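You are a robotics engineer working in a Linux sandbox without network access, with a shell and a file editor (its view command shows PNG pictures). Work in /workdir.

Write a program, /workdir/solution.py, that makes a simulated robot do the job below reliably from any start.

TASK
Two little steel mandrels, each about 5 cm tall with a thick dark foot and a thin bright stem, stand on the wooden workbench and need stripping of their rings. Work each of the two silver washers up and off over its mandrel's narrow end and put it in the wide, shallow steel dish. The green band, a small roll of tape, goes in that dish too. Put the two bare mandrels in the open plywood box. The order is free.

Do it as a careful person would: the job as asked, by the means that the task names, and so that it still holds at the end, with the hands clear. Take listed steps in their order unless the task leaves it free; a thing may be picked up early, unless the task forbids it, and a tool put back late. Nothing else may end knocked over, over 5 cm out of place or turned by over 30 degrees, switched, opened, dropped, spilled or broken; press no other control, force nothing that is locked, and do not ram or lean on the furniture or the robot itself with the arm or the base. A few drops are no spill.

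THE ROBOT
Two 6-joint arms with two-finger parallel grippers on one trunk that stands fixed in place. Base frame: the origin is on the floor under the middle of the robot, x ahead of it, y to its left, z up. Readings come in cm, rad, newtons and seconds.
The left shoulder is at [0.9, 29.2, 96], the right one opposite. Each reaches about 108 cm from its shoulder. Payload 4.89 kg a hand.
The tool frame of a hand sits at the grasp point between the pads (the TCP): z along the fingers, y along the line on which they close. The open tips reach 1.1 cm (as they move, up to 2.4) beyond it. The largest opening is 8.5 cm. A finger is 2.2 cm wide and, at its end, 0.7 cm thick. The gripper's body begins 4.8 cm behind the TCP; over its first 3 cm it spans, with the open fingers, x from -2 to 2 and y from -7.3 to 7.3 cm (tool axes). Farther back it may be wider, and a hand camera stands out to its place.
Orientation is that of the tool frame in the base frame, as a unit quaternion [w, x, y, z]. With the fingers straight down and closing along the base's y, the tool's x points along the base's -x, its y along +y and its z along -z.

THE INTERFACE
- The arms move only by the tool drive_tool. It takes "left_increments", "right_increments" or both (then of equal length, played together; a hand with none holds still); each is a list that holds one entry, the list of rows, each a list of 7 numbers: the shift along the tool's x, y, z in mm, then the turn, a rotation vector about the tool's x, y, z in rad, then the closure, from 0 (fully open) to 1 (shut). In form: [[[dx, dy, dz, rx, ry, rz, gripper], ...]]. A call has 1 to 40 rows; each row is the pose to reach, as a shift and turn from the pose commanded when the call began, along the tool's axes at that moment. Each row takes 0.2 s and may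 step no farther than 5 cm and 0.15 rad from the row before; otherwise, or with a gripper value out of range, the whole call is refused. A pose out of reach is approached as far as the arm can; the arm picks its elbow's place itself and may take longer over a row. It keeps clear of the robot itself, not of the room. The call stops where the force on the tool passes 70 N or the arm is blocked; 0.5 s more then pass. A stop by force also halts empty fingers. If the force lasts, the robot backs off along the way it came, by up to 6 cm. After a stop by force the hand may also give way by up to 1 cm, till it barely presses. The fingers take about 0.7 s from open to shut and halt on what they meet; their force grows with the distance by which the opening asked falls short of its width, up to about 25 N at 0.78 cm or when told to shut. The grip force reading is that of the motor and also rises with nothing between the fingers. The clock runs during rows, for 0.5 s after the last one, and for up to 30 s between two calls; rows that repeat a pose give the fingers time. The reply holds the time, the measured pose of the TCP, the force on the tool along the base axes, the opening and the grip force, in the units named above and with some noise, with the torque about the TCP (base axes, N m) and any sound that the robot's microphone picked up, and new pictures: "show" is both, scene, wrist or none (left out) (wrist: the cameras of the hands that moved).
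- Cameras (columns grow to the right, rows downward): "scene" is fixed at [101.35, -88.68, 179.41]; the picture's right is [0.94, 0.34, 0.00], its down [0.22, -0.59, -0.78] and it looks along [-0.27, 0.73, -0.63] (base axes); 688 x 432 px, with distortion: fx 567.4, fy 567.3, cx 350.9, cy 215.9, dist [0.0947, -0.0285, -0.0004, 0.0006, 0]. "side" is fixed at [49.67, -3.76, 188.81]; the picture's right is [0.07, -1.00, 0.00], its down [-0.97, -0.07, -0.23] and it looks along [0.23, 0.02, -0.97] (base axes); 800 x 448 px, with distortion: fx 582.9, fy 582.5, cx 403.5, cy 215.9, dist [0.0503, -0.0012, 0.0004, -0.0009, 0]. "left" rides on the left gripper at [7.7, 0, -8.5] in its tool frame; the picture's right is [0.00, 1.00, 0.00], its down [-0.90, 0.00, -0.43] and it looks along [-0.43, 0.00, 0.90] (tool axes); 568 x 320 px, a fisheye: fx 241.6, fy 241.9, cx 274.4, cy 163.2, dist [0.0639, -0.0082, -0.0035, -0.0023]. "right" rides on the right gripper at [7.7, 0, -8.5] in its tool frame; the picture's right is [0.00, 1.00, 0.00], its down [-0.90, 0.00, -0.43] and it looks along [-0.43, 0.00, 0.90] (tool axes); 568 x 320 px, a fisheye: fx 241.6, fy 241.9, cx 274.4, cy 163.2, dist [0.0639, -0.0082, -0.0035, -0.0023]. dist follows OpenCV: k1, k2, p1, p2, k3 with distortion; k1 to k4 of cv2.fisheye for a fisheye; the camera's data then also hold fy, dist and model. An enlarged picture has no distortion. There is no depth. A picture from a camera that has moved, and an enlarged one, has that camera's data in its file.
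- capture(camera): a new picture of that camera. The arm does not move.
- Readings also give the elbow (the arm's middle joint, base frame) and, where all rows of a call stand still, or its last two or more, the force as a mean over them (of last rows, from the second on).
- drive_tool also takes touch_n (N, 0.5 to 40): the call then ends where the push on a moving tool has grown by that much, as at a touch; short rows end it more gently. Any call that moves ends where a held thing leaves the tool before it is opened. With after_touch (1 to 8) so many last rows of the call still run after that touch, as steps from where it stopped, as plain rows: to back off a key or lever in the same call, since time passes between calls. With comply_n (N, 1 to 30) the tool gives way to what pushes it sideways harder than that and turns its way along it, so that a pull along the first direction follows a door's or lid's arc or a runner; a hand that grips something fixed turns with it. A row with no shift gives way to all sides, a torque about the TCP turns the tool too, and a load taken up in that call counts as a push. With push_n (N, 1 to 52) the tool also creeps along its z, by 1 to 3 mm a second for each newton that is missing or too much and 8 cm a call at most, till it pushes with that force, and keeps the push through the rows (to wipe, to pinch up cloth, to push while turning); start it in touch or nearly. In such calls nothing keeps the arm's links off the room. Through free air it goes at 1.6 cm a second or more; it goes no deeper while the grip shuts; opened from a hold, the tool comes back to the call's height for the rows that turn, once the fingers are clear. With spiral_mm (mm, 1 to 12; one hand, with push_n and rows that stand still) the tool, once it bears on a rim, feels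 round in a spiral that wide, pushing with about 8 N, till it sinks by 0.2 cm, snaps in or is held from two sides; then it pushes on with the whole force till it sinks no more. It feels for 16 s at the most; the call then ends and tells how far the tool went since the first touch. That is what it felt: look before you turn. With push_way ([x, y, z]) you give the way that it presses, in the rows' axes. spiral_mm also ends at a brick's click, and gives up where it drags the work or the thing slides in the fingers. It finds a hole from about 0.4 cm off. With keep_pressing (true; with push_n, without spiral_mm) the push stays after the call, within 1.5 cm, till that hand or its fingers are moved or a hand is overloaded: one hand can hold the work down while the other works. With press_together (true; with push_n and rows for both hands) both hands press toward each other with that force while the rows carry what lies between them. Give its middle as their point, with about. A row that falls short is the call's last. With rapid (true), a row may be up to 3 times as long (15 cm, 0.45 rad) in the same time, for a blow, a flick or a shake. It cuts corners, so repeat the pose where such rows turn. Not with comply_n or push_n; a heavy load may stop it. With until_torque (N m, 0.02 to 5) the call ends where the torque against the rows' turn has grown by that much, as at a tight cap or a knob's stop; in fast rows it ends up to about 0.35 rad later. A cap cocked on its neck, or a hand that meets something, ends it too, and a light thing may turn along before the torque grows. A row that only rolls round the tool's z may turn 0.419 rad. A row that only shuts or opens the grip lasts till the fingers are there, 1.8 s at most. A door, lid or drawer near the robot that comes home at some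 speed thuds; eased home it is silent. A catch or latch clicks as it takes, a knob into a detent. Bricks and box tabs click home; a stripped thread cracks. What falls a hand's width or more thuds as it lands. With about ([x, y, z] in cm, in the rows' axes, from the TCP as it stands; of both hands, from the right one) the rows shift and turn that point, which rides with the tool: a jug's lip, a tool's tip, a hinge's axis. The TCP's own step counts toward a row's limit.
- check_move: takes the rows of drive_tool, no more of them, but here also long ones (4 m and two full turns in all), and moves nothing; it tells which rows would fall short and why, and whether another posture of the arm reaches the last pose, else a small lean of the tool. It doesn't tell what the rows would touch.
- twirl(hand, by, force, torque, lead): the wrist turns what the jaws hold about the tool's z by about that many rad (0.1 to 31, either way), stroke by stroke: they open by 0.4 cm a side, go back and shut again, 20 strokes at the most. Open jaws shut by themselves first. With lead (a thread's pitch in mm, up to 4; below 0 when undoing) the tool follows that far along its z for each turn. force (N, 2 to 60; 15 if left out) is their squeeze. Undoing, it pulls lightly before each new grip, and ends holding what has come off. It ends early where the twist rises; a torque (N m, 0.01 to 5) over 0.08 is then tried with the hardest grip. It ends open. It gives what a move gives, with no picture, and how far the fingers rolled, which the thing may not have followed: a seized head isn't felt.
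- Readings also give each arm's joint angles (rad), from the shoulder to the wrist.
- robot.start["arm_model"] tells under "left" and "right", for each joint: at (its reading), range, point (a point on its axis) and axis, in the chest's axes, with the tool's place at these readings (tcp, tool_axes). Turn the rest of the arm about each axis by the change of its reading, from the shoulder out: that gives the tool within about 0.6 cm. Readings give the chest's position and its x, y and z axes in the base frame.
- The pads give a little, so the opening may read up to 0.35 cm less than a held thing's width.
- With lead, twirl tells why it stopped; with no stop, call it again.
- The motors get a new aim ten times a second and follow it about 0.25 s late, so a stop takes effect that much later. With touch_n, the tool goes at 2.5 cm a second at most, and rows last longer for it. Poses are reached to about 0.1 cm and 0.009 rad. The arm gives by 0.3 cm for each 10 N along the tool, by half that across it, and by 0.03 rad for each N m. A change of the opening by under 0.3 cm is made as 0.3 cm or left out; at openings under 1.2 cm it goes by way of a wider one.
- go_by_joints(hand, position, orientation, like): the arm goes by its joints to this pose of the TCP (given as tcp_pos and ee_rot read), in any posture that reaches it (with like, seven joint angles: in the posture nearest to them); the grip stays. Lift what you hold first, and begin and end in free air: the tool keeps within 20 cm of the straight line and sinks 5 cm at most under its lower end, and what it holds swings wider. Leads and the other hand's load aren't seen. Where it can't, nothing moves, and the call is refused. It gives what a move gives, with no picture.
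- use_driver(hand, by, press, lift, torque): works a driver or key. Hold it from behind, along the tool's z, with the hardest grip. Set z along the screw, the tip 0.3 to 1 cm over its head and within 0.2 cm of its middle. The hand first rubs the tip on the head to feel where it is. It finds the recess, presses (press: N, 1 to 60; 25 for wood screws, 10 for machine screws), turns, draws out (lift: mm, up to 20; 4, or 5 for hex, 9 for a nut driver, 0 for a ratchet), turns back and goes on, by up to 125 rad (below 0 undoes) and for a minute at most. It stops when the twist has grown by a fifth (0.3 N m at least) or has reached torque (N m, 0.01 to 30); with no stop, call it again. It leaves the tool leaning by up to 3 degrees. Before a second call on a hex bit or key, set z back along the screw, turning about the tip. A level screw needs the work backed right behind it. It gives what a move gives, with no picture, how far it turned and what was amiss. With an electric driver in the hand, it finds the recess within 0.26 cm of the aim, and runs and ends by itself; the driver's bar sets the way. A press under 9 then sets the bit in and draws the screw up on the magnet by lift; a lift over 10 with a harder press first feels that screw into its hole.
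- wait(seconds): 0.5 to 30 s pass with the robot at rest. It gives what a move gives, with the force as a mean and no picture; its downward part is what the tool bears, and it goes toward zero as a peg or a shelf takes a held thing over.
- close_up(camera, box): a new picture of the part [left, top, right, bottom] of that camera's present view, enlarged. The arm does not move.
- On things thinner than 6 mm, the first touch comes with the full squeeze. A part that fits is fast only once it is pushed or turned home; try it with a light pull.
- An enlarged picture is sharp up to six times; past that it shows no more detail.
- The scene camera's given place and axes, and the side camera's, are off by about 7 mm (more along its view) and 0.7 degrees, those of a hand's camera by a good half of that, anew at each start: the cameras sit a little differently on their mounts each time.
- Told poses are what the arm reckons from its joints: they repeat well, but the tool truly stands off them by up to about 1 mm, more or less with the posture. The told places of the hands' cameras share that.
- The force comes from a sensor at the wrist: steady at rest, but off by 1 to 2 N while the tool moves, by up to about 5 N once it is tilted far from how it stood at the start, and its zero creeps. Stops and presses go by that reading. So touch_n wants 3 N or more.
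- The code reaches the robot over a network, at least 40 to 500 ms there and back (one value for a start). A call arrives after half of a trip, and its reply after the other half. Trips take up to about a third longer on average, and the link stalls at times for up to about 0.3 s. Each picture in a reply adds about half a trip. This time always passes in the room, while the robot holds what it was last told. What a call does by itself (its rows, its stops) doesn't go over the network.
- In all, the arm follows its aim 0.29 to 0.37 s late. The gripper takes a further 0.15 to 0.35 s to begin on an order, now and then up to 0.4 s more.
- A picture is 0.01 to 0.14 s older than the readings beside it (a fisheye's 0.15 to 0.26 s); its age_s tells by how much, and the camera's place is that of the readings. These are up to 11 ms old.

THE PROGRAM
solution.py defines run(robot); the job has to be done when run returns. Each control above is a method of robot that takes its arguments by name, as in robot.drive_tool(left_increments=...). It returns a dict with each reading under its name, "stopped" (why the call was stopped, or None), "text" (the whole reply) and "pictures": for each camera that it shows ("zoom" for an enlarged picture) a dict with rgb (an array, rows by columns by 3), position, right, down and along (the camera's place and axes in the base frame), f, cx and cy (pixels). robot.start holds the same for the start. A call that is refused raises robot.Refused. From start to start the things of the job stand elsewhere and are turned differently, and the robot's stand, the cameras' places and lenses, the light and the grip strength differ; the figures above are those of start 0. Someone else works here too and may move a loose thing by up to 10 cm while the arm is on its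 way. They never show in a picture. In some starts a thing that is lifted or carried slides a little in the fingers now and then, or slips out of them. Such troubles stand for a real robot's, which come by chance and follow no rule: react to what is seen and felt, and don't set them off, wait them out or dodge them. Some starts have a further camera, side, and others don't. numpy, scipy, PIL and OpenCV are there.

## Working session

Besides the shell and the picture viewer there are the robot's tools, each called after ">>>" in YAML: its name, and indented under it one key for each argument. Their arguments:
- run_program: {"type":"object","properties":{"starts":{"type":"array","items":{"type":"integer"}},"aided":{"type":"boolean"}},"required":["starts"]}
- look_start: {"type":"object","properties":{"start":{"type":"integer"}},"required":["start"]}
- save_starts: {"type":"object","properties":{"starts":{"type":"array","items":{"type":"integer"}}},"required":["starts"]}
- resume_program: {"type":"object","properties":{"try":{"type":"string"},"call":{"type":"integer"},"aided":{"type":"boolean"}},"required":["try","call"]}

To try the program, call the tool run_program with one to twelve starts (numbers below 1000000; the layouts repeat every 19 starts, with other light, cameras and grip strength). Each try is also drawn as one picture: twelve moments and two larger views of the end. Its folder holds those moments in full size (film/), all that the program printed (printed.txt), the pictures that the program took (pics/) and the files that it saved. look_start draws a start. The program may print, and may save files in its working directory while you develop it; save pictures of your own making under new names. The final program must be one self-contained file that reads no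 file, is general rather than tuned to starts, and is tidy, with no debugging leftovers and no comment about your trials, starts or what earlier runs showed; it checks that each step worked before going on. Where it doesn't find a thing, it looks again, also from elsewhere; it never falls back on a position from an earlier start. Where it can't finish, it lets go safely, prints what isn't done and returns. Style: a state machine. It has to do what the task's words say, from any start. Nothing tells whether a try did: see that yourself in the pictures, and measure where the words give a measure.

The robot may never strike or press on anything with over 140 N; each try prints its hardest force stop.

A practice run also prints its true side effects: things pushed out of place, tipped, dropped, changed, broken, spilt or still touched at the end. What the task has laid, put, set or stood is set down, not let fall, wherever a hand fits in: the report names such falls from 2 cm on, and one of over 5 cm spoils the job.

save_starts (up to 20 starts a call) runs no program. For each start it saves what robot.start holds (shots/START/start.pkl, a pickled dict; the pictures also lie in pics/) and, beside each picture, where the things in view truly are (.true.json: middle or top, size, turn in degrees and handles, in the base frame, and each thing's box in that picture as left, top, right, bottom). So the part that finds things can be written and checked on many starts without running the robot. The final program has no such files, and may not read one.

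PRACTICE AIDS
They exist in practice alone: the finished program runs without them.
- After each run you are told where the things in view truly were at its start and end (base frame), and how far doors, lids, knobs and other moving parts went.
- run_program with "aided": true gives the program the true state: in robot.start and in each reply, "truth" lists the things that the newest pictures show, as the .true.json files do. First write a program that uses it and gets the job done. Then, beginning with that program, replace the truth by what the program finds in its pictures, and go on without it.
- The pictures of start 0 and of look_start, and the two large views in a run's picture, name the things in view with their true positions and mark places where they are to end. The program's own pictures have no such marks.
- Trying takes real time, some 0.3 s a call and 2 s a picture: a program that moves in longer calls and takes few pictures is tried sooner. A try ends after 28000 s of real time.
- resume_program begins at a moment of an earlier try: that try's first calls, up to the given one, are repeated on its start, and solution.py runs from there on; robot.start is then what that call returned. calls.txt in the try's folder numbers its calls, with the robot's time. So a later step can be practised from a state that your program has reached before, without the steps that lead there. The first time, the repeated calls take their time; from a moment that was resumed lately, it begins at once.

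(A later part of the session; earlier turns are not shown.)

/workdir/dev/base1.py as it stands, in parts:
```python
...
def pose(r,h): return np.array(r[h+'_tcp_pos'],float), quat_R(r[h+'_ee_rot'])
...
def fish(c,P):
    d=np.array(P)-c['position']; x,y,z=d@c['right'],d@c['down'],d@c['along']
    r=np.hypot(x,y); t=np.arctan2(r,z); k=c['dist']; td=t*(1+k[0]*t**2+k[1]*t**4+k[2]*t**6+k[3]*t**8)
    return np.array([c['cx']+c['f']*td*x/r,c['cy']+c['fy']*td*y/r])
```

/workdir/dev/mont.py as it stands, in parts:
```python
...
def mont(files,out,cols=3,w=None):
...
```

>>> run_program:
  starts: [11,12,13,14,15,16,17,18,19,20,21,22]
  aided: true

```text
start 11: the program ran to its end; ended at 190 s after 138 calls; force stops 0; side effects: none; picture: runs/005_start11/film.png
truly, at the start (base frame, cm): washer middle [77.0, -3.0, 90.9], turned 180.0 degrees; steel parts dish middle [90.0, -7.1, 90.1], turned -13.0 degrees; washer middle [77.0, -19.0, 90.5], turned 180.0 degrees; insulating tape middle [76.2, -3.5, 88.9], turned 180.0 degrees; 18 mm dowel bit middle [76.9, -3.1, 90.5], turned 180.0 degrees; plywood box middle [84.4, 20.6, 91.1], turned 34.0 degrees; 16 mm dowel bit middle [77.0, -19.0, 90.2], turned 180.0 degrees; oil brush middle [70.0, -43.0, 88.8], turned -84.0 degrees
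truly, at the end (base frame, cm): washer middle [87.2, -9.6, 89.5], turned 179.0 degrees; steel parts dish middle [90.0, -7.1, 90.1], turned -13.0 degrees; washer middle [86.2, -6.1, 89.5], turned -178.0 degrees; insulating tape middle [90.9, -7.6, 90.3], turned -179.0 degrees; 18 mm dowel bit middle [79.6, 22.9, 91.0], turned -170.0 degrees; plywood box middle [84.4, 20.6, 91.1], turned 34.0 degrees; 16 mm dowel bit middle [79.2, 19.4, 90.7], turned -155.0 degrees; oil brush middle [70.0, -43.0, 88.8], turned -84.0 degrees; sanding block middle [91.0, -25.0, 89.5], turned -100.0 degrees; wax tin lid middle [108.0, -5.0, 91.8], turned 180.0 degrees; tin of paste wax middle [108.0, -5.0, 90.0], turned 180.0 degrees; oil dish middle [89.0, -43.0, 90.3], turned 180.0 degrees
truly, parts that move: vice screw bar turns from 0 (shut) to 200 (open) degrees: -0 at the start, -0 to -0 on the way, -0 at the end; vice jaw slides from 0 (shut) to 80 (open) mm: -0 at the start, -0 to -0 on the way, -0 at the end; left side bench drawer slides from 0 (shut) to 385 (open) mm: 0 at the start, 0 to 0 on the way, 0 at the end; right side bench drawer slides from 0 (shut) to 385 (open) mm: 0 at the start, 0 to 0 on the way, 0 at the end
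SUMMARY [('stopped in row 7 (left hand): the held thing left the tool; ', '18 mm dowel bit', [78.16, 9.56, 101.18], 91.6), ('fell', '18 mm dowel bit', [77.8, 4.9, 90.5], 0)]

start 12: the program ran to its end; ended at 179 s after 120 calls; force stops 0; side effects: none; picture: runs/005_start12/film.png
truly, at the start (base frame, cm): washer middle [72.0, -3.0, 90.9], turned 180.0 degrees; steel parts dish middle [86.6, -5.5, 90.1], turned -7.0 degrees; washer middle [72.0, -19.0, 90.5], turned 180.0 degrees; insulating tape middle [71.2, -3.5, 88.9], turned 180.0 degrees; 18 mm dowel bit middle [71.9, -3.1, 90.5], turned 180.0 degrees; plywood box middle [67.3, 23.0, 91.1], turned 123.0 degrees; 16 mm dowel bit middle [72.0, -19.0, 90.2], turned 180.0 degrees; oil brush middle [65.0, -43.0, 88.8], turned -84.0 degrees
truly, at the end (base frame, cm): washer middle [83.9, -8.1, 89.5], turned 179.0 degrees; steel parts dish middle [86.6, -5.5, 90.1], turned -7.0 degrees; washer middle [82.9, -4.7, 89.5], turned -176.0 degrees; insulating tape middle [87.5, -5.9, 90.5], turned -177.0 degrees; 18 mm dowel bit middle [62.5, 25.4, 91.0], turned -160.0 degrees; plywood box middle [67.3, 23.0, 91.1], turned 123.0 degrees; 16 mm dowel bit middle [62.1, 21.8, 90.7], turned -152.0 degrees; oil brush middle [65.0, -43.0, 88.8], turned -84.0 degrees; wax tin lid middle [103.0, -5.0, 91.8], turned 180.0 degrees; tin of paste wax middle [103.0, -5.0, 90.0], turned 180.0 degrees; sanding block middle [86.0, -25.0, 89.5], turned -100.0 degrees; oil dish middle [84.0, -43.0, 90.3], turned 180.0 degrees
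truly, parts that move: vice jaw slides from 0 (shut) to 80 (open) mm: -0 at the start, -0 to -0 on the way, -0 at the end; vice screw bar turns from 0 (shut) to 200 (open) degrees: -0 at the start, -0 to -0 on the way, -0 at the end
SUMMARY []

start 13: the program ran to its end; ended at 193 s after 120 calls; force stops 0; side effects: none; picture: runs/005_start13/film.png
truly, at the start (base frame, cm): washer middle [72.0, -3.0, 90.9], turned 180.0 degrees; steel parts dish middle [87.0, -8.0, 90.1], turned 180.0 degrees; washer middle [72.0, -19.0, 90.5], turned 180.0 degrees; insulating tape middle [71.2, -3.5, 88.9], turned 180.0 degrees; 18 mm dowel bit middle [71.9, -3.1, 90.5], turned 180.0 degrees; plywood box middle [75.2, 23.5, 91.1], turned -176.0 degrees; 16 mm dowel bit middle [72.0, -19.0, 90.2], turned 180.0 degrees; oil brush middle [65.0, -43.0, 88.8], turned -84.0 degrees
truly, at the end (base frame, cm): washer middle [84.3, -10.6, 89.5], turned 178.0 degrees; steel parts dish middle [87.0, -8.0, 90.1], turned 180.0 degrees; washer middle [83.4, -7.1, 89.5], turned -178.0 degrees; insulating tape middle [87.9, -8.4, 90.3], turned 178.0 degrees; 18 mm dowel bit middle [70.4, 25.8, 91.0], turned -168.0 degrees; plywood box middle [75.2, 23.5, 91.1], turned -176.0 degrees; 16 mm dowel bit middle [70.1, 22.2, 90.7], turned -151.0 degrees; oil brush middle [65.0, -43.0, 88.8], turned -84.0 degrees; wax tin lid middle [103.0, -5.0, 91.8], turned 180.0 degrees; tin of paste wax middle [103.0, -5.0, 90.0], turned 180.0 degrees; sanding block middle [86.0, -25.0, 89.5], turned -100.0 degrees; oil dish middle [84.0, -43.0, 90.3], turned 180.0 degrees
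truly, parts that move: vice jaw slides from 0 (shut) to 80 (open) mm: -0 at the start, -0 to -0 on the way, -0 at the end; vice screw bar turns from 0 (shut) to 200 (open) degrees: -0 at the start, -0 to -0 on the way, -0 at the end
SUMMARY []

start 14: the program ran to its end; ended at 164 s after 120 calls; force stops 0; side effects: none; picture: runs/005_start14/film.png
truly, at the start (base frame, cm): washer middle [72.0, -3.0, 90.9], turned 180.0 degrees; steel parts dish middle [85.4, 1.4, 90.1], turned -22.0 degrees; washer middle [72.0, -19.0, 90.5], turned 180.0 degrees; insulating tape middle [71.2, -3.5, 88.9], turned 180.0 degrees; 18 mm dowel bit middle [71.9, -3.1, 90.5], turned 180.0 degrees; plywood box middle [91.5, 28.3, 91.1], turned -51.0 degrees; 16 mm dowel bit middle [72.0, -19.0, 90.2], turned 180.0 degrees; oil brush middle [65.0, -43.0, 88.8], turned -84.0 degrees
truly, at the end (base frame, cm): washer middle [82.9, -1.5, 89.5], turned -180.0 degrees; steel parts dish middle [85.4, 1.4, 90.1], turned -22.0 degrees; washer middle [81.8, 2.1, 89.5], turned -168.0 degrees; insulating tape middle [86.3, 1.0, 90.5], turned -174.0 degrees; 18 mm dowel bit middle [86.5, 30.1, 91.0], turned -155.0 degrees; plywood box middle [91.5, 28.3, 91.1], turned -51.0 degrees; 16 mm dowel bit middle [86.3, 26.5, 90.7], turned -147.0 degrees; oil brush middle [65.0, -43.0, 88.8], turned -84.0 degrees; wax tin lid middle [103.0, -5.0, 91.8], turned 180.0 degrees; tin of paste wax middle [103.0, -5.0, 90.0], turned 180.0 degrees; sanding block middle [86.0, -25.0, 89.5], turned -100.0 degrees; oil dish middle [84.0, -43.0, 90.3], turned 180.0 degrees
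truly, parts that move: vice jaw slides from 0 (shut) to 80 (open) mm: -0 at the start, -0 to -0 on the way, -0 at the end; vice screw bar turns from 0 (shut) to 200 (open) degrees: -0 at the start, -0 to -0 on the way, -0 at the end
SUMMARY []

start 15: the program ran to its end; ended at 192 s after 120 calls; force stops 0; side effects: none; picture: runs/005_start15/film.png
truly, at the start (base frame, cm): washer middle [72.0, 2.0, 90.9], turned 180.0 degrees; steel parts dish middle [85.3, 5.0, 90.1], turned 166.0 degrees; washer middle [72.0, -14.0, 90.5], turned 180.0 degrees; insulating tape middle [71.2, 1.5, 88.9], turned 180.0 degrees; 18 mm dowel bit middle [71.9, 1.9, 90.5], turned 180.0 degrees; plywood box middle [88.4, 36.3, 91.1], turned 176.0 degrees; 16 mm dowel bit middle [72.0, -14.0, 90.2], turned 180.0 degrees; oil brush middle [65.0, -38.0, 88.8], turned -84.0 degrees; vice jaw middle [58.5, 57.0, 95.0], slid to -0.0 (shut 0.0, open 8.0); vice screw bar middle [51.0, 57.0, 92.6], turned to -0.0 degrees (shut 0.0, open 200.0); sanding block middle [86.0, -20.0, 89.5], turned -100.0 degrees
truly, at the end (base frame, cm): washer middle [82.9, 2.1, 89.5], turned -180.0 degrees; steel parts dish middle [85.3, 5.0, 90.1], turned 166.0 degrees; washer middle [81.5, 5.3, 89.5], turned -172.0 degrees; insulating tape middle [86.3, 4.7, 90.3], turned -175.0 degrees; 18 mm dowel bit middle [83.3, 37.5, 91.0], turned -158.0 degrees; plywood box middle [88.4, 36.3, 91.1], turned 176.0 degrees; 16 mm dowel bit middle [83.4, 33.9, 90.7], turned -144.0 degrees; oil brush middle [65.0, -38.0, 88.8], turned -84.0 degrees; sanding block middle [86.0, -20.0, 89.5], turned -100.0 degrees; wax tin lid middle [103.0, 0.0, 91.8], turned 180.0 degrees; tin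 of paste wax middle [103.0, 0.0, 90.0], turned 180.0 degrees; oil dish middle [84.0, -38.0, 90.3], turned 180.0 degrees; pen pot middle [103.0, -18.0, 92.9], turned 180.0 degrees
truly, parts that move: vice jaw slides from 0 (shut) to 80 (open) mm: -0 at the start, -0 to -0 on the way, -0 at the end; vice screw bar turns from 0 (shut) to 200 (open) degrees: -0 at the start, -0 to -0 on the way, -0 at the end
SUMMARY [('slid2', '18 mm dowel bit', [-0.1, -0.2, -0.2], 1)]

start 16: the program ran to its end; ended at 181 s after 120 calls; force stops 0; side effects: none; picture: runs/005_start16/film.png
truly, at the start (base frame, cm): washer middle [72.0, -3.0, 90.9], turned 180.0 degrees; steel parts dish middle [87.0, -8.0, 90.1], turned 180.0 degrees; washer middle [72.0, -19.0, 90.5], turned 180.0 degrees; insulating tape middle [71.2, -3.5, 88.9], turned 180.0 degrees; 18 mm dowel bit middle [71.9, -3.0, 90.5], turned 180.0 degrees; plywood box middle [74.8, 11.7, 91.1], turned -5.0 degrees; 16 mm dowel bit middle [72.0, -19.0, 90.2], turned -180.0 degrees
truly, at the end (base frame, cm): washer middle [84.2, -10.6, 89.5], turned 175.0 degrees; steel parts dish middle [87.0, -8.0, 90.1], turned -180.0 degrees; washer middle [83.3, -7.1, 89.5], turned -180.0 degrees; insulating tape middle [71.2, -3.5, 88.9], turned 180.0 degrees; 18 mm dowel bit middle [70.3, 14.2, 91.0], turned -177.0 degrees; plywood box middle [74.7, 11.5, 91.1], turned -4.0 degrees; 16 mm dowel bit middle [69.3, 10.9, 90.7], turned -160.0 degrees; oil brush middle [65.0, -43.0, 88.8], turned -84.0 degrees; wax tin lid middle [103.0, -5.0, 91.8], turned -180.0 degrees; tin of paste wax middle [103.0, -5.0, 90.0], turned -180.0 degrees; sanding block middle [86.0, -25.0, 89.5], turned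 -100.0 degrees; oil dish middle [84.0, -43.0, 90.3], turned 180.0 degrees
truly, parts that move: vice jaw slides from 0 (shut) to 80 (open) mm: -0 at the start, -0 to -0 on the way, -0 at the end; vice screw bar turns from 0 (shut) to 200 (open) degrees: -0 at the start, -0 to -0 on the way, -0 at the end
SUMMARY [('slid', '18 mm dowel bit', [0.0, -0.2, 0.0], 0), ('slid2', '18 mm dowel bit', [0.0, -0.3, 0.0], 0), ('slid', 'insulating tape', [0.0, 0.0, -7.5], 0), ('slid2', 'insulating tape', [-16.7, 4.9, -7.5], 0)]

start 17: the program ran to its end; ended at 176 s after 120 calls; force stops 0; side effects: none; picture: runs/005_start17/film.png
truly, at the start (base frame, cm): washer middle [72.0, -3.0, 90.9], turned 180.0 degrees; steel parts dish middle [88.2, -3.9, 90.1], turned -94.0 degrees; washer middle [72.0, -19.0, 90.5], turned 180.0 degrees; insulating tape middle [71.2, -3.5, 88.9], turned 180.0 degrees; 18 mm dowel bit middle [71.9, -3.1, 90.5], turned 180.0 degrees; plywood box middle [93.5, 19.5, 91.1], turned -160.0 degrees; 16 mm dowel bit middle [72.0, -19.0, 90.2], turned 180.0 degrees; oil brush middle [65.0, -43.0, 88.8], turned -84.0 degrees; vice jaw middle [58.5, 52.0, 95.0], slid to -0.0 (shut 0.0, open 8.0); vice screw bar middle [51.0, 52.0, 92.6], turned to -0.0 degrees (shut 0.0, open 200.0)
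truly, at the end (base frame, cm): washer middle [85.6, -6.6, 89.5], turned -179.0 degrees; steel parts dish middle [88.2, -3.9, 90.1], turned -94.0 degrees; washer middle [84.5, -3.1, 89.5], turned -178.0 degrees; insulating tape middle [89.1, -4.3, 90.5], turned -176.0 degrees; 18 mm dowel bit middle [88.7, 21.7, 91.0], turned -161.0 degrees; plywood box middle [93.5, 19.5, 91.1], turned -160.0 degrees; 16 mm dowel bit middle [88.3, 18.2, 90.7], turned -144.0 degrees; oil brush middle [65.0, -43.0, 88.8], turned -84.0 degrees; wax tin lid middle [103.0, -5.0, 91.8], turned 180.0 degrees; tin of paste wax middle [103.0, -5.0, 90.0], turned 180.0 degrees; sanding block middle [86.0, -25.0, 89.5], turned -100.0 degrees; oil dish middle [84.0, -43.0, 90.3], turned 180.0 degrees
truly, parts that move: vice jaw slides from 0 (shut) to 80 (open) mm: -0 at the start, -0 to -0 on the way, -0 at the end; vice screw bar turns from 0 (shut) to 200 (open) degrees: -0 at the start, -0 to -0 on the way, -0 at the end
SUMMARY [('slid', '18 mm dowel bit', [-0.1, -0.2, 0.0], 0)]

start 18: the program ran to its end; ended at 194 s after 120 calls; force stops 0; side effects: none; picture: runs/005_start18/film.png
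truly, at the start (base frame, cm): washer middle [72.0, -3.0, 90.9], turned 180.0 degrees; steel parts dish middle [87.0, -8.0, 90.1], turned 180.0 degrees; washer middle [72.0, -19.0, 90.5], turned 180.0 degrees; insulating tape middle [71.2, -3.5, 88.9], turned 180.0 degrees; 18 mm dowel bit middle [71.9, -3.0, 90.5], turned 180.0 degrees; plywood box middle [96.9, 22.0, 91.1], turned -173.0 degrees; 16 mm dowel bit middle [72.0, -19.0, 90.2], turned -180.0 degrees; vice jaw middle [58.5, 52.0, 95.0], slid to -0.0 (shut 0.0, open 8.0); oil brush middle [65.0, -43.0, 88.8], turned -84.0 degrees; vice screw bar middle [51.0, 52.0, 92.6], turned to -0.0 degrees (shut 0.0, open 200.0)
truly, at the end (base frame, cm): washer middle [84.3, -10.6, 89.5], turned 178.0 degrees; steel parts dish middle [87.0, -8.0, 90.1], turned -180.0 degrees; washer middle [83.4, -7.1, 89.5], turned -179.0 degrees; insulating tape middle [87.9, -8.3, 90.5], turned -178.0 degrees; 18 mm dowel bit middle [92.1, 24.2, 91.0], turned -159.0 degrees; plywood box middle [96.9, 22.0, 91.1], turned -172.0 degrees; 16 mm dowel bit middle [91.9, 20.6, 90.7], turned -151.0 degrees; oil brush middle [65.0, -43.0, 88.8], turned -84.0 degrees; wax tin lid middle [103.0, -5.0, 91.8], turned -180.0 degrees; tin of paste wax middle [103.0, -5.0, 90.0], turned -180.0 degrees; sanding block middle [86.0, -25.0, 89.5], turned -100.0 degrees; oil dish middle [84.0, -43.0, 90.3], turned 180.0 degrees
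truly, parts that move: vice jaw slides from 0 (shut) to 80 (open) mm: -0 at the start, -0 to -0 on the way, -0 at the end; vice screw bar turns from 0 (shut) to 200 (open) degrees: -0 at the start, -0 to -0 on the way, -0 at the end
SUMMARY []

start 19: the program ran to its end; ended at 205 s after 120 calls; force stops 0; side effects: none; picture: runs/005_start19/film.png
truly, at the start (base frame, cm): washer middle [72.0, -3.0, 90.9], turned 180.0 degrees; steel parts dish middle [87.4, -9.1, 90.1], turned 87.0 degrees; washer middle [72.0, -19.0, 90.5], turned 180.0 degrees; insulating tape middle [71.2, -3.5, 88.9], turned 180.0 degrees; 18 mm dowel bit middle [71.9, -3.1, 90.5], turned 180.0 degrees; plywood box middle [88.2, 18.8, 91.1], turned -105.0 degrees; 16 mm dowel bit middle [72.0, -19.0, 90.2], turned 180.0 degrees; oil brush middle [65.0, -43.0, 88.8], turned -84.0 degrees; sanding block middle [86.0, -25.0, 89.5], turned -100.0 degrees
truly, at the end (base frame, cm): washer middle [84.6, -11.7, 89.5], turned 176.0 degrees; steel parts dish middle [87.4, -9.1, 90.1], turned 87.0 degrees; washer middle [83.8, -8.2, 89.5], turned -179.0 degrees; insulating tape middle [88.4, -9.6, 90.5], turned -179.0 degrees; 18 mm dowel bit middle [83.6, 21.2, 91.0], turned -161.0 degrees; plywood box middle [88.2, 18.8, 91.1], turned -105.0 degrees; 16 mm dowel bit middle [83.1, 17.6, 90.7], turned -154.0 degrees; oil brush middle [65.0, -43.0, 88.8], turned -84.0 degrees; wax tin lid middle [103.0, -5.0, 91.8], turned 180.0 degrees; tin of paste wax middle [103.0, -5.0, 90.0], turned 180.0 degrees; sanding block middle [86.0, -25.0, 89.5], turned -100.0 degrees; oil dish middle [84.0, -43.0, 90.3], turned 180.0 degrees
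truly, parts that move: vice jaw slides from 0 (shut) to 80 (open) mm: -0 at the start, -0 to -0 on the way, -0 at the end; vice screw bar turns from 0 (shut) to 200 (open) degrees: -0 at the start, -0 to -0 on the way, -0 at the end
SUMMARY []

start 20: the program ran to its end; ended at 169 s after 117 calls; force stops 0; side effects: none; picture: runs/005_start20/film.png
truly, at the start (base frame, cm): washer middle [72.0, -8.0, 90.9], turned 180.0 degrees; steel parts dish middle [87.0, -13.0, 90.1], turned 180.0 degrees; washer middle [72.0, -24.0, 90.5], turned 180.0 degrees; insulating tape middle [71.2, -8.5, 88.9], turned 180.0 degrees; 18 mm dowel bit middle [71.9, -8.0, 90.5], turned 180.0 degrees; plywood box middle [83.8, 15.4, 91.1], turned -165.0 degrees; 16 mm dowel bit middle [72.0, -24.0, 90.2], turned -180.0 degrees; vice jaw middle [58.5, 47.0, 95.0], slid to -0.0 (shut 0.0, open 8.0); vice screw bar middle [51.0, 47.0, 92.6], turned to -0.0 degrees (shut 0.0, open 200.0); oil brush middle [65.0, -48.0, 88.8], turned -84.0 degrees
truly, at the end (base frame, cm): washer middle [84.1, -15.4, 89.5], turned 176.0 degrees; steel parts dish middle [87.0, -13.0, 90.1], turned -180.0 degrees; washer middle [83.4, -11.9, 89.5], turned -175.0 degrees; insulating tape middle [88.0, -13.5, 90.3], turned -178.0 degrees; 18 mm dowel bit middle [79.2, 17.9, 91.0], turned -160.0 degrees; plywood box middle [83.8, 15.4, 91.1], turned -165.0 degrees; 16 mm dowel bit middle [73.8, -22.4, 88.8], turned 132.0 degrees; oil brush middle [65.0, -48.0, 88.8], turned -84.0 degrees; wax tin lid middle [103.0, -10.0, 91.8], turned -180.0 degrees; tin of paste wax middle [103.0, -10.0, 90.0], turned -180.0 degrees; oil dish middle [84.0, -48.0, 90.3], turned 180.0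 degrees; sanding block middle [86.0, -30.0, 89.5], turned -100.0 degrees
truly, parts that move: vice jaw slides from 0 (shut) to 80 (open) mm: -0 at the start, -0 to -0 on the way, -0 at the end; vice screw bar turns from 0 (shut) to 200 (open) degrees: -0 at the start, -0 to -0 on the way, -0 at the end
SUMMARY [('stopped in row 6 (left hand): the held thing left the tool; ', '16 mm dowel bit', [71.16, -23.51, 100.56], 127.2), ('fell', '16 mm dowel bit', [73.8, -22.4, 88.8], 90), ('tilted', '16 mm dowel bit')]

start 21: the program ran to its end; ended at 181 s after 120 calls; force stops 0; side effects: none; picture: runs/005_start21/film.png
truly, at the start (base frame, cm): washer middle [72.0, 2.0, 90.9], turned 180.0 degrees; steel parts dish middle [87.0, -3.0, 90.1], turned 180.0 degrees; washer middle [72.0, -14.0, 90.5], turned 180.0 degrees; insulating tape middle [71.2, 1.5, 88.9], turned 180.0 degrees; 18 mm dowel bit middle [71.9, 2.0, 90.5], turned 180.0 degrees; plywood box middle [76.4, 30.0, 91.1], turned -115.0 degrees; 16 mm dowel bit middle [72.0, -14.0, 90.2], turned -180.0 degrees
truly, at the end (base frame, cm): washer middle [84.4, -5.8, 89.5], turned 175.0 degrees; steel parts dish middle [87.0, -3.0, 90.1], turned -180.0 degrees; washer middle [83.3, -2.3, 89.5], turned -177.0 degrees; insulating tape middle [87.9, -3.4, 90.5], turned -179.0 degrees; 18 mm dowel bit middle [71.5, 31.5, 91.0], turned -162.0 degrees; plywood box middle [76.4, 30.0, 91.1], turned -115.0 degrees; 16 mm dowel bit middle [71.3, 28.1, 90.7], turned -136.0 degrees; oil brush middle [65.0, -38.0, 88.8], turned -84.0 degrees; sanding block middle [86.0, -20.0, 89.5], turned -100.0 degrees; wax tin lid middle [103.0, 0.0, 91.8], turned -180.0 degrees; tin of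 paste wax middle [103.0, 0.0, 90.0], turned -180.0 degrees; oil dish middle [84.0, -38.0, 90.3], turned 180.0 degrees; pen pot middle [103.0, -18.0, 92.9], turned 180.0 degrees
truly, parts that move: vice jaw slides from 0 (shut) to 80 (open) mm: -0 at the start, -0 to -0 on the way, -0 at the end; vice screw bar turns from 0 (shut) to 200 (open) degrees: -0 at the start, -0 to -0 on the way, -0 at the end
SUMMARY [('slid2', '18 mm dowel bit', [0.0, -0.3, -0.2], 0)]

start 22: the program ran to its end; ended at 196 s after 120 calls; force stops 0; side effects: none; picture: runs/005_start22/film.png
truly, at the start (base frame, cm): washer middle [77.0, 2.0, 90.9], turned 180.0 degrees; steel parts dish middle [89.0, -2.3, 90.1], turned -8.0 degrees; washer middle [77.0, -14.0, 90.5], turned 180.0 degrees; insulating tape middle [76.2, 1.5, 88.9], turned 180.0 degrees; 18 mm dowel bit middle [76.9, 1.9, 90.5], turned 180.0 degrees; plywood box middle [91.5, 29.5, 91.1], turned -132.0 degrees; 16 mm dowel bit middle [77.0, -14.0, 90.2], turned 180.0 degrees; oil brush middle [70.0, -38.0, 88.8], turned -84.0 degrees
truly, at the end (base frame, cm): washer middle [86.4, -5.1, 89.5], turned 178.0 degrees; steel parts dish middle [89.0, -2.3, 90.1], turned -8.0 degrees; washer middle [85.3, -1.6, 89.5], turned -175.0 degrees; insulating tape middle [89.9, -2.6, 90.3], turned -180.0 degrees; 18 mm dowel bit middle [86.4, 31.1, 91.0], turned -160.0 degrees; plywood box middle [91.5, 29.5, 91.1], turned -132.0 degrees; 16 mm dowel bit middle [86.5, 27.6, 90.7], turned -151.0 degrees; oil brush middle [70.0, -38.0, 88.8], turned -84.0 degrees; sanding block middle [91.0, -20.0, 89.5], turned -100.0 degrees; wax tin lid middle [108.0, 0.0, 91.8], turned 180.0 degrees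; tin of paste wax middle [108.0, 0.0, 90.0], turned 180.0 degrees; oil dish middle [89.0, -38.0, 90.3], turned 180.0 degrees
truly, parts that move: vice screw bar turns from 0 (shut) to 200 (open) degrees: -0 at the start, -0 to -0 on the way, -0 at the end; vice jaw slides from 0 (shut) to 80 (open) mm: -0 at the start, -0 to -0 on the way, -0 at the end; left side bench drawer slides from 0 (shut) to 385 (open) mm: 0 at the start, 0 to 0 on the way, 0 at the end; right side bench drawer slides from 0 (shut) to 385 (open) mm: 0 at the start, 0 to 0 on the way, 0 at the end
SUMMARY [('slid', '18 mm dowel bit', [-0.1, -0.2, 0.0], 0)]
```

```bash
cd /workdir; cat > dev/data.py <<'EOF'
import pickle,glob,numpy as np
def runs():
    return sorted(glob.glob('/workdir/runs/00[45]_start*'),key=lambda s:int(s.split('start')[-1]))
def load(r): return pickle.load(open(r+'/log.pkl','rb'))
def truth(e,name):
    T=e[4] or []
    if isinstance(T,dict): T=T.get('things',[])
    return [t for t in T if t['name']==name]
EOF
python3 - <<'EOF'
import sys; sys.path.insert(0,'dev')
from data import *; from base1 import *
np.set_printoptions(precision=3,suppress=True,linewidth=200)
for r in runs()[:7]:
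    L=load(r)
    for h in ('left','right'):
        A=[]
        for e in L:
            if e[1]!=h: continue
            p,R=pose(e[3],h); c=e[2]; C=np.column_stack([c['right'],c['down'],c['along']])
            A.append([*(R.T@(c['position']-p)),*(Rot.from_matrix((R.T@C)@np.array([[0,1,0],[-.9037,0,-.428],[-.428,0,.9037]])).as_rotvec())])
        A=np.array(A); f=[e[2] for e in L if e[1]==h and 'dist' in e[2]][0]
        print(r[-7:],h,A.mean(0),A.std(0),f['f'],f['cx'],f['cy'],f['rgb'].shape)
e=L[0]; print(type(e[4]),{k:v for k,v in e[2].items() if k!='rgb'})
EOF
python3 - <<'EOF'
import sys; sys.path.insert(0,'dev')
from data import *; import cv2
L=load(runs()[1]); e=[e for e in L if e[0]=='fing4'][0]
im=e[2]['rgb'][80:440,:300,::-1]; im=cv2.resize(im,None,fx=2.5,fy=2.5,interpolation=cv2.INTER_CUBIC); im=(255*(im/255.)**0.6).astype('uint8')
cv2.imwrite('view/a.png',im)
EOF
```

```text
_start1 left [ 7.707 -0.119 -8.528 -0.001 -0.002 -0.001] [0.039 0.019 0.013 0.001 0.001 0.001] 241.6 274.4 163.2 (320, 568, 3)
_start1 right [ 7.626  0.072 -8.518 -0.001 -0.002 -0.   ] [0.015 0.018 0.014 0.001 0.001 0.001] 241.6 274.4 163.2 (320, 568, 3)
_start2 left [ 7.615  0.032 -8.49  -0.    -0.002 -0.001] [0.02  0.027 0.02  0.001 0.001 0.   ] 241.6 274.4 163.2 (320, 568, 3)
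_start2 right [ 7.734  0.006 -8.491 -0.001 -0.002 -0.001] [0.016 0.019 0.029 0.001 0.001 0.001] 241.6 274.4 163.2 (320, 568, 3)
_start3 left [ 7.62  -0.049 -8.485  0.001 -0.001  0.   ] [0.021 0.025 0.021 0.001 0.001 0.001] 241.6 274.4 163.2 (320, 568, 3)
_start3 right [ 7.705  0.045 -8.492  0.    -0.001  0.001] [0.018 0.023 0.021 0.001 0.001 0.001] 241.6 274.4 163.2 (320, 568, 3)
_start4 left [ 7.678 -0.123 -8.523 -0.    -0.002 -0.001] [0.032 0.016 0.015 0.    0.001 0.001] 241.6 274.4 163.2 (320, 568, 3)
_start4 right [ 7.616  0.07  -8.487 -0.    -0.003 -0.001] [0.025 0.025 0.018 0.001 0.001 0.001] 241.6 274.4 163.2 (320, 568, 3)
_start5 left [ 7.6   -0.029 -8.491 -0.001 -0.003  0.   ] [0.022 0.034 0.016 0.001 0.001 0.001] 241.6 274.4 163.2 (320, 568, 3)
_start5 right [ 7.731  0.054 -8.485  0.    -0.003  0.   ] [0.018 0.014 0.018 0.001 0.001 0.001] 241.6 274.4 163.2 (320, 568, 3)
_start6 left [ 7.594  0.049 -8.49   0.001 -0.002  0.002] [0.018 0.027 0.024 0.001 0.001 0.001] 241.6 274.4 163.2 (320, 568, 3)
_start6 right [ 7.766 -0.001 -8.507  0.001 -0.002  0.002] [0.01  0.019 0.017 0.001 0.001 0.001] 241.6 274.4 163.2 (320, 568, 3)
_start7 left [ 7.758  0.01  -8.532  0.    -0.004 -0.001] [0.022 0.018 0.022 0.001 0.001 0.   ] 241.6 274.4 163.2 (320, 568, 3)
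_start7 right [ 7.634 -0.041 -8.502  0.001 -0.004 -0.001] [0.018 0.011 0.019 0.    0.001 0.   ] 241.6 274.4 163.2 (320, 568, 3)
<class 'list'> {'position': array([ 37.41,  14.53, 131.17]), 'right': array([-0.001,  1.   , -0.001]), 'down': array([0.903, 0.001, 0.43 ]), 'along': array([ 0.43 , -0.001, -0.903]), 'f': 382.1, 'cx': 282.4, 'cy': 136.6, 'age_s': 0.202}
```

View /workdir/view/a.png

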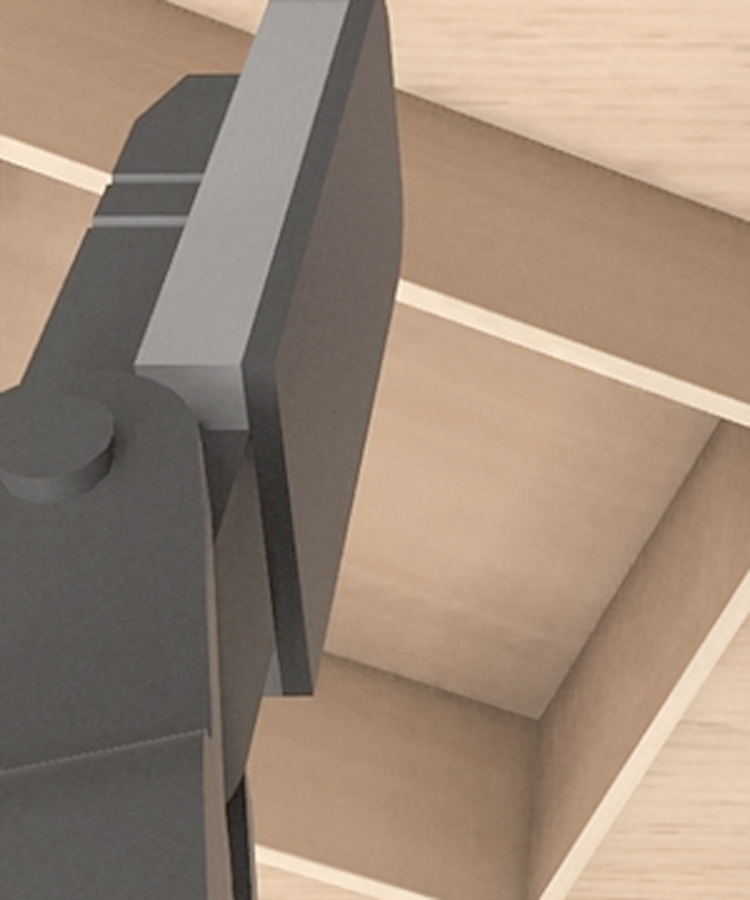

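```bash
cd /workdir; python3 - <<'EOF'
import sys; sys.path.insert(0,'dev')
from data import *; from base1 import *
np.set_printoptions(precision=2,suppress=True,linewidth=200)
def proj(c,P):
    if 'dist' in c: return fish(c,P)
    d=np.array(P)-c['position']; x,y,z=d@c['right'],d@c['down'],d@c['along']
    return np.array([c['cx']+c['f']*x/z,c['cy']+c['f']*y/z])
def feat(px):
    p=px.reshape(-1,3).astype(float)+4
    w=np.log(p[:,0]/p[:,2]); g=np.log(p[:,1]/np.sqrt(p[:,0]*p[:,2])); l=np.log(p.mean(1))
    return w,g,l
for r in runs():
    L=load(r); out=r[-7:]
    e=[e for e in L if e[0]=='survey'][0]; w,g,l=feat(e[2]['rgb'][30:200,100:460])
    out+=' wood w %.2f [%.2f %.2f] g %.2f [%.2f] L %d'%(np.median(w),*np.percentile(w,[15,90]),np.median(g),np.percentile(g,90),np.exp(np.median(l)))
    e=[e for e in L if e[0]=='hover washer1z'][0]; w,g,l=feat(e[2]['rgb'][:60]); out+=' | zoom wood %.2f L %d'%(np.median(w),np.exp(np.median(l)))
    im=cv2.GaussianBlur(e[2]['rgb'],(0,0),2); w,g,l=feat(im); m=(w<np.percentile(w,4))
    out+=' steel w %.2f g %.2f L %d'%(np.median(w[m]),np.median(g[m]),np.exp(np.median(l[m])))
    e=[e for e in L if e[0]=='hover washer0z'][0]; im=cv2.GaussianBlur(e[2]['rgb'],(0,0),2); w,g,l=feat(im); m=g>0.2
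    out+=' tape w %.2f g %.2f L %d'%(np.median(w[m]),np.median(g[m]),np.exp(np.median(l[m])))
    print(out)
EOF
```

```text
_start1 wood w 0.38 [0.31 0.45] g 0.01 [0.02] L 159 | zoom wood 0.37 L 177 steel w 0.01 g -0.01 L 141 tape w -0.03 g 0.54 L 65
_start2 wood w 0.44 [0.38 0.49] g 0.01 [0.02] L 159 | zoom wood 0.44 L 164 steel w 0.06 g -0.01 L 134 tape w 0.04 g 0.56 L 66
_start3 wood w 0.41 [0.19 0.45] g 0.01 [0.02] L 142 | zoom wood 0.43 L 138 steel w 0.04 g -0.01 L 118 tape w 0.00 g 0.57 L 51
_start4 wood w 0.41 [0.19 0.45] g 0.01 [0.03] L 161 | zoom wood 0.45 L 144 steel w 0.05 g -0.01 L 119 tape w 0.02 g 0.58 L 53
_start5 wood w 0.36 [0.30 0.41] g 0.00 [0.01] L 167 | zoom wood 0.35 L 165 steel w -0.03 g -0.02 L 136 tape w -0.06 g 0.53 L 63
_start6 wood w 0.51 [0.42 0.57] g 0.00 [0.02] L 172 | zoom wood 0.50 L 180 steel w 0.14 g -0.02 L 144 tape w 0.11 g 0.52 L 77
_start7 wood w 0.36 [0.28 0.41] g 0.00 [0.01] L 161 | zoom wood 0.35 L 169 steel w -0.01 g -0.01 L 137 tape w -0.05 g 0.52 L 72
_start8 wood w 0.43 [0.37 0.47] g 0.01 [0.03] L 138 | zoom wood 0.42 L 160 steel w 0.05 g -0.01 L 128 tape w 0.02 g 0.55 L 54
_start9 wood w 0.36 [0.30 0.40] g -0.01 [0.00] L 176 | zoom wood 0.35 L 180 steel w -0.02 g -0.02 L 147 tape w -0.05 g 0.51 L 76
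start10 wood w 0.45 [0.22 0.48] g 0.01 [0.02] L 159 | zoom wood 0.46 L 167 steel w 0.08 g -0.01 L 135 tape w 0.05 g 0.55 L 65
start11 wood w 0.49 [0.26 0.55] g 0.00 [0.02] L 136 | zoom wood 0.49 L 155 steel w 0.12 g -0.02 L 124 tape w 0.09 g 0.55 L 64
start12 wood w 0.37 [0.29 0.47] g -0.00 [0.01] L 161 | zoom wood 0.35 L 171 steel w -0.01 g -0.02 L 138 tape w -0.04 g 0.52 L 66
start13 wood w 0.44 [0.38 0.52] g 0.00 [0.01] L 182 | zoom wood 0.43 L 177 steel w 0.06 g -0.02 L 144 tape w 0.04 g 0.52 L 68
start14 wood w 0.39 [0.31 0.43] g 0.00 [0.02] L 175 | zoom wood 0.39 L 175 steel w 0.03 g -0.02 L 142 tape w -0.01 g 0.54 L 71
start15 wood w 0.38 [0.32 0.42] g 0.00 [0.02] L 149 | zoom wood 0.38 L 154 steel w 0.00 g -0.02 L 125 tape w -0.04 g 0.55 L 61
start16 wood w 0.32 [0.23 0.46] g 0.02 [0.03] L 171 | zoom wood 0.31 L 195 steel w -0.05 g 0.00 L 158 tape w -0.09 g 0.54 L 72
start17 wood w 0.45 [0.39 0.49] g 0.00 [0.01] L 176 | zoom wood 0.46 L 151 steel w 0.08 g -0.02 L 124 tape w 0.04 g 0.55 L 65
start18 wood w 0.46 [0.40 0.50] g -0.00 [0.01] L 173 | zoom wood 0.45 L 162 steel w 0.09 g -0.02 L 130 tape w 0.06 g 0.51 L 66
start19 wood w 0.40 [0.33 0.45] g 0.02 [0.03] L 142 | zoom wood 0.38 L 145 steel w 0.02 g 0.00 L 118 tape w -0.02 g 0.55 L 66
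start20 wood w 0.43 [0.36 0.51] g 0.00 [0.02] L 184 | zoom wood 0.43 L 183 steel w 0.06 g -0.02 L 146 tape w 0.03 g 0.52 L 73
start21 wood w 0.42 [0.30 0.47] g 0.00 [0.03] L 203 | zoom wood 0.42 L 171 steel w 0.05 g -0.02 L 139 tape w 0.02 g 0.53 L 78
start22 wood w 0.34 [0.13 0.38] g 0.01 [0.02] L 160 | zoom wood 0.35 L 164 steel w -0.02 g -0.00 L 132 tape w -0.06 g 0.56 L 70
```

```bash
cd /workdir; mkdir -p dev/src; cat > dev/v0.py <<'EOF'
import numpy as np, cv2
from scipy.optimize import least_squares
from scipy.spatial.transform import Rotation as Rot
def tip_reach(w): return np.sqrt(5.75**2-(w/2-0.57)**2)-3.3
class View:
    def __init__(s,pic,fix=None):
        s.pic=pic; s.rgb=pic['rgb']
        s.axes=Rot.from_matrix(np.column_stack([pic['right'],pic['down'],pic['along']])).as_matrix()
        s.origin=np.array(pic['position'],float)
        if fix is not None:
            s.origin=s.origin+s.axes@fix[:3]; s.axes=s.axes@Rot.from_rotvec(fix[3:6]).as_matrix()
        c=np.log(s.rgb.astype(np.float32)+8)
        s.tones=np.dstack([c.mean(2),1.5*(c[...,0]-c[...,2]),1.5*(c[...,1]-(c[...,0]+c[...,2])/2)])
    def lens(s,q):
        p=s.pic; x,y,z=np.moveaxis(q,-1,0)
        if p.get('model')=='fisheye':
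            r=np.hypot(x,y)+1e-9; t=np.arctan2(r,z); g=t*np.polyval([*p['dist'][::-1],1],t*t)/r
        else: g=1/np.maximum(z,1e-3)
        return np.stack([p['cx']+p['f']*g*x,p['cy']+p.get('fy',p['f'])*g*y],-1)
    def project(s,P): return s.lens((P-s.origin)@s.axes)
def sample(img,uv):
    uv=uv.astype(np.float32)
    return cv2.remap(img,uv[...,0],uv[...,1],cv2.INTER_LINEAR,borderMode=cv2.BORDER_REPLICATE)
def edge_field(tones,sigma,floor):
    b=cv2.GaussianBlur(tones,(0,0),sigma)
    g=(cv2.Sobel(b,-1,1,0)+1j*cv2.Sobel(b,-1,0,1))*sigma/8
    return (g*g).sum(2)/((abs(g)**2).sum(2)+floor**2)
def normals(a,b):
    t=b-a; t/=np.linalg.norm(t,axis=-1,keepdims=True)+1e-12
    return np.stack([-t[...,1],t[...,0]],-1)
def snap(tones,outline,start,spread,reaches,dbg=None):
    soft=cv2.GaussianBlur(tones,(0,0),0.8); x=np.array(start,float)
    for reach in reaches:
        a,b=outline(x); n=normals(a,b); steps=np.arange(-reach,reach+.1,.25)
        prof=sample(soft,a[:,None]+steps[None,:,None]*n[:,None])
        power=np.linalg.norm(prof[:,4:]-prof[:,:-4],axis=2); steps=steps[2:-2]
        best=np.argmax(power*np.exp(-.5*(steps/reach)**2),1); goal=a+steps[best,None]*n
        strength=power[np.arange(len(a)),best]; wt=np.clip(strength/.05,0,1)
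        def miss(y): return np.r_[wt*((outline(y)[0]-goal)*n).sum(1),.5*(y-start)/spread]
        x=least_squares(miss,x,loss='soft_l1' if reach>4 else 'cauchy',f_scale=max(.5,reach/6),x_scale=spread,max_nfev=15).x
    e=((outline(x)[0]-goal)*n).sum(1)
    if dbg is not None: dbg.update(e=e,goal=goal,n=n,wt=wt,strength=strength)
    return x,np.mean((abs(e)<1)*wt)
GEO=dict(a=0.15,b=0.72,L=3.75,xf=-1.1,h=0.0)
def pad_edges(w,G=GEO):
    h=w/2+G['h']; zt=tip_reach(w); zb=zt-G['L']; a=h+G['a']; b=h+G['b']; xf=G['xf']
    segs=[((1.1,a,zt-.1),(1.1,a,zb+.1),20),((1.1,b,zt-.1),(1.1,b,zb+.1),20),((1.1,h+.1,zt),(1.1,b-.05,zt),10),
          ((xf,h,zt-.5),(xf,h,zb+.1),20),((1.1,a+.05,zb),(1.1,b-.05,zb),8),((xf,h+.03,zb),(xf,a-.03,zb),4),((.5,h,zt),(-.7,h,zt),5)]
    A=[];B=[];I=[]
    for s in (-1,1):
        for i,(p,q,n) in enumerate(segs):
            pts=np.linspace(p,q,n)*[1,s,1]; A.append(pts); B.append(pts+.01*(pts[-1]-pts[0])); I+=[i]*n
    return np.vstack(A),np.vstack(B),np.array(I)
def calibrate(pic,p,R,w,G=GEO,dbg=None,start=None):
    v=View(pic)
    def outline(x):
        A,B,_=pad_edges(w+x[6],G); turn=Rot.from_rotvec(x[3:6]).as_matrix()
        return [v.lens((((P@R.T+p)-v.origin)@v.axes-x[:3])@turn) for P in (A,B)]
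    A,B,_=pad_edges(w,G); a=(A@R.T+p-v.origin)@v.axes
    n=normals(*outline(np.zeros(7))); n=(n[:,0]+1j*n[:,1])**2
    g=np.arange(-1.3,1.31,.1); grid=np.stack(np.meshgrid(g,g,g[::2]),-1).reshape(-1,3)
    f=edge_field(v.tones,3,.04); uv=v.lens(a[None]-grid[:,None])
    sc=(sample(f.real.astype('f4'),uv)*n.real+sample(f.imag.astype('f4'),uv)*n.imag).mean(1)
    x0=np.r_[grid[sc.argmax()],0,0,0,0]
    x,q=snap(v.tones,outline,x0,np.array([.5,.5,.5,.005,.005,.005,.02]),(8,5,3,2),dbg)
    if dbg is not None: dbg.update(uv=outline(x)[0],sc=sc.max(),x0=x0)
    return x,q
EOF
cat > dev/t_cal.py <<'EOF'
import sys; sys.path.insert(0,'dev')
from data import *; from base1 import pose; from v0 import *; from mont import mont
np.set_printoptions(precision=2,suppress=True,linewidth=200)
F=[]
for r in runs():
    L=load(r); F+=[(r,e) for e in L if e[0]=='fing4']
pickle.dump(F,open('dev/fing.pkl','wb'))
ims=[];E=[];X=[]
for r,e in F:
    h=e[1]; d={}; x,q=calibrate(e[2],*pose(e[3],h),e[3][h+'_width'],dbg=d)
    X.append(x); I=pad_edges(3.8)[2]; s=np.repeat([1,-1],len(I)//2)
    E.append([np.median((d['e']*s)[I==i]) for i in range(7)])
    if len(X)<9: print(r[-7:],h,x[:3],np.degrees(x[3:6]),'%.2f q %.2f sc %.2f'%(x[6],q,d['sc']),np.array(E[-1]))
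    im=cv2.resize(e[2]['rgb'][60:440,:,::-1],None,fx=1.6,fy=1.6)
    for u in d['uv']: cv2.circle(im,(int((u[0]+.5)*1.6),int((u[1]-59.5)*1.6)),1,(0,255,255),-1)
    ims.append(im)
print(np.median(E,0),np.mean(X,0),np.std(X,0))
mont(ims[:4],'view/a.png',2)
EOF
python3 dev/t_cal.py
```

```text
_start1 left [ 0.23  0.16 -0.16] [1.41 0.11 0.12] 0.18 q 0.71 sc 0.70 [-1.48 -0.02  0.08  0.27 -0.01 -0.03  1.47]
_start1 right [ 0.19 -0.34 -1.11] [ 0.4  -0.59 -0.34] 0.21 q 0.71 sc 0.72 [-1.18 -0.05  0.15  0.44  0.32 -0.31  1.55]
_start2 left [ 0.11 -0.08 -0.7 ] [-0.08 -0.02  0.15] 0.18 q 0.61 sc 0.75 [-1.5   0.17  0.03  0.02  0.57  0.92  1.4 ]
_start2 right [ 0.15 -0.5   0.74] [-1.55  0.06  0.06] 0.11 q 0.63 sc 0.65 [-1.22  0.98 -0.07 -0.03  0.15  0.04  1.39]
_start3 left [-0.02 -0.23 -0.74] [-0.48  0.42  0.23] 0.15 q 0.65 sc 0.69 [-1.46  0.27 -0.03  0.05  0.12  0.06  1.54]
_start3 right [-0.02  0.2   0.43] [ 0.41 -0.21 -0.07] 0.19 q 0.65 sc 0.66 [-1.52 -0.09  0.27  0.25  0.38 -0.54  1.51]
_start4 left [-0.15 -0.48  0.92] [-0.36  0.22  0.02] 0.16 q 0.63 sc 0.77 [-1.48  0.2   0.04  0.02  0.34  0.18  1.49]
_start4 right [-0.21 -0.46  0.35] [-1.19 -0.12 -0.03] 0.09 q 0.62 sc 0.68 [-1.05  0.98 -0.12 -0.08 -0.09  1.37  1.18]
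[-1.31  0.25  0.01  0.04  0.05  0.09  1.43] [ 0.05 -0.24 -0.16 -0.   -0.    0.    0.15] [0.24 0.31 0.69 0.02 0.   0.   0.05]
```

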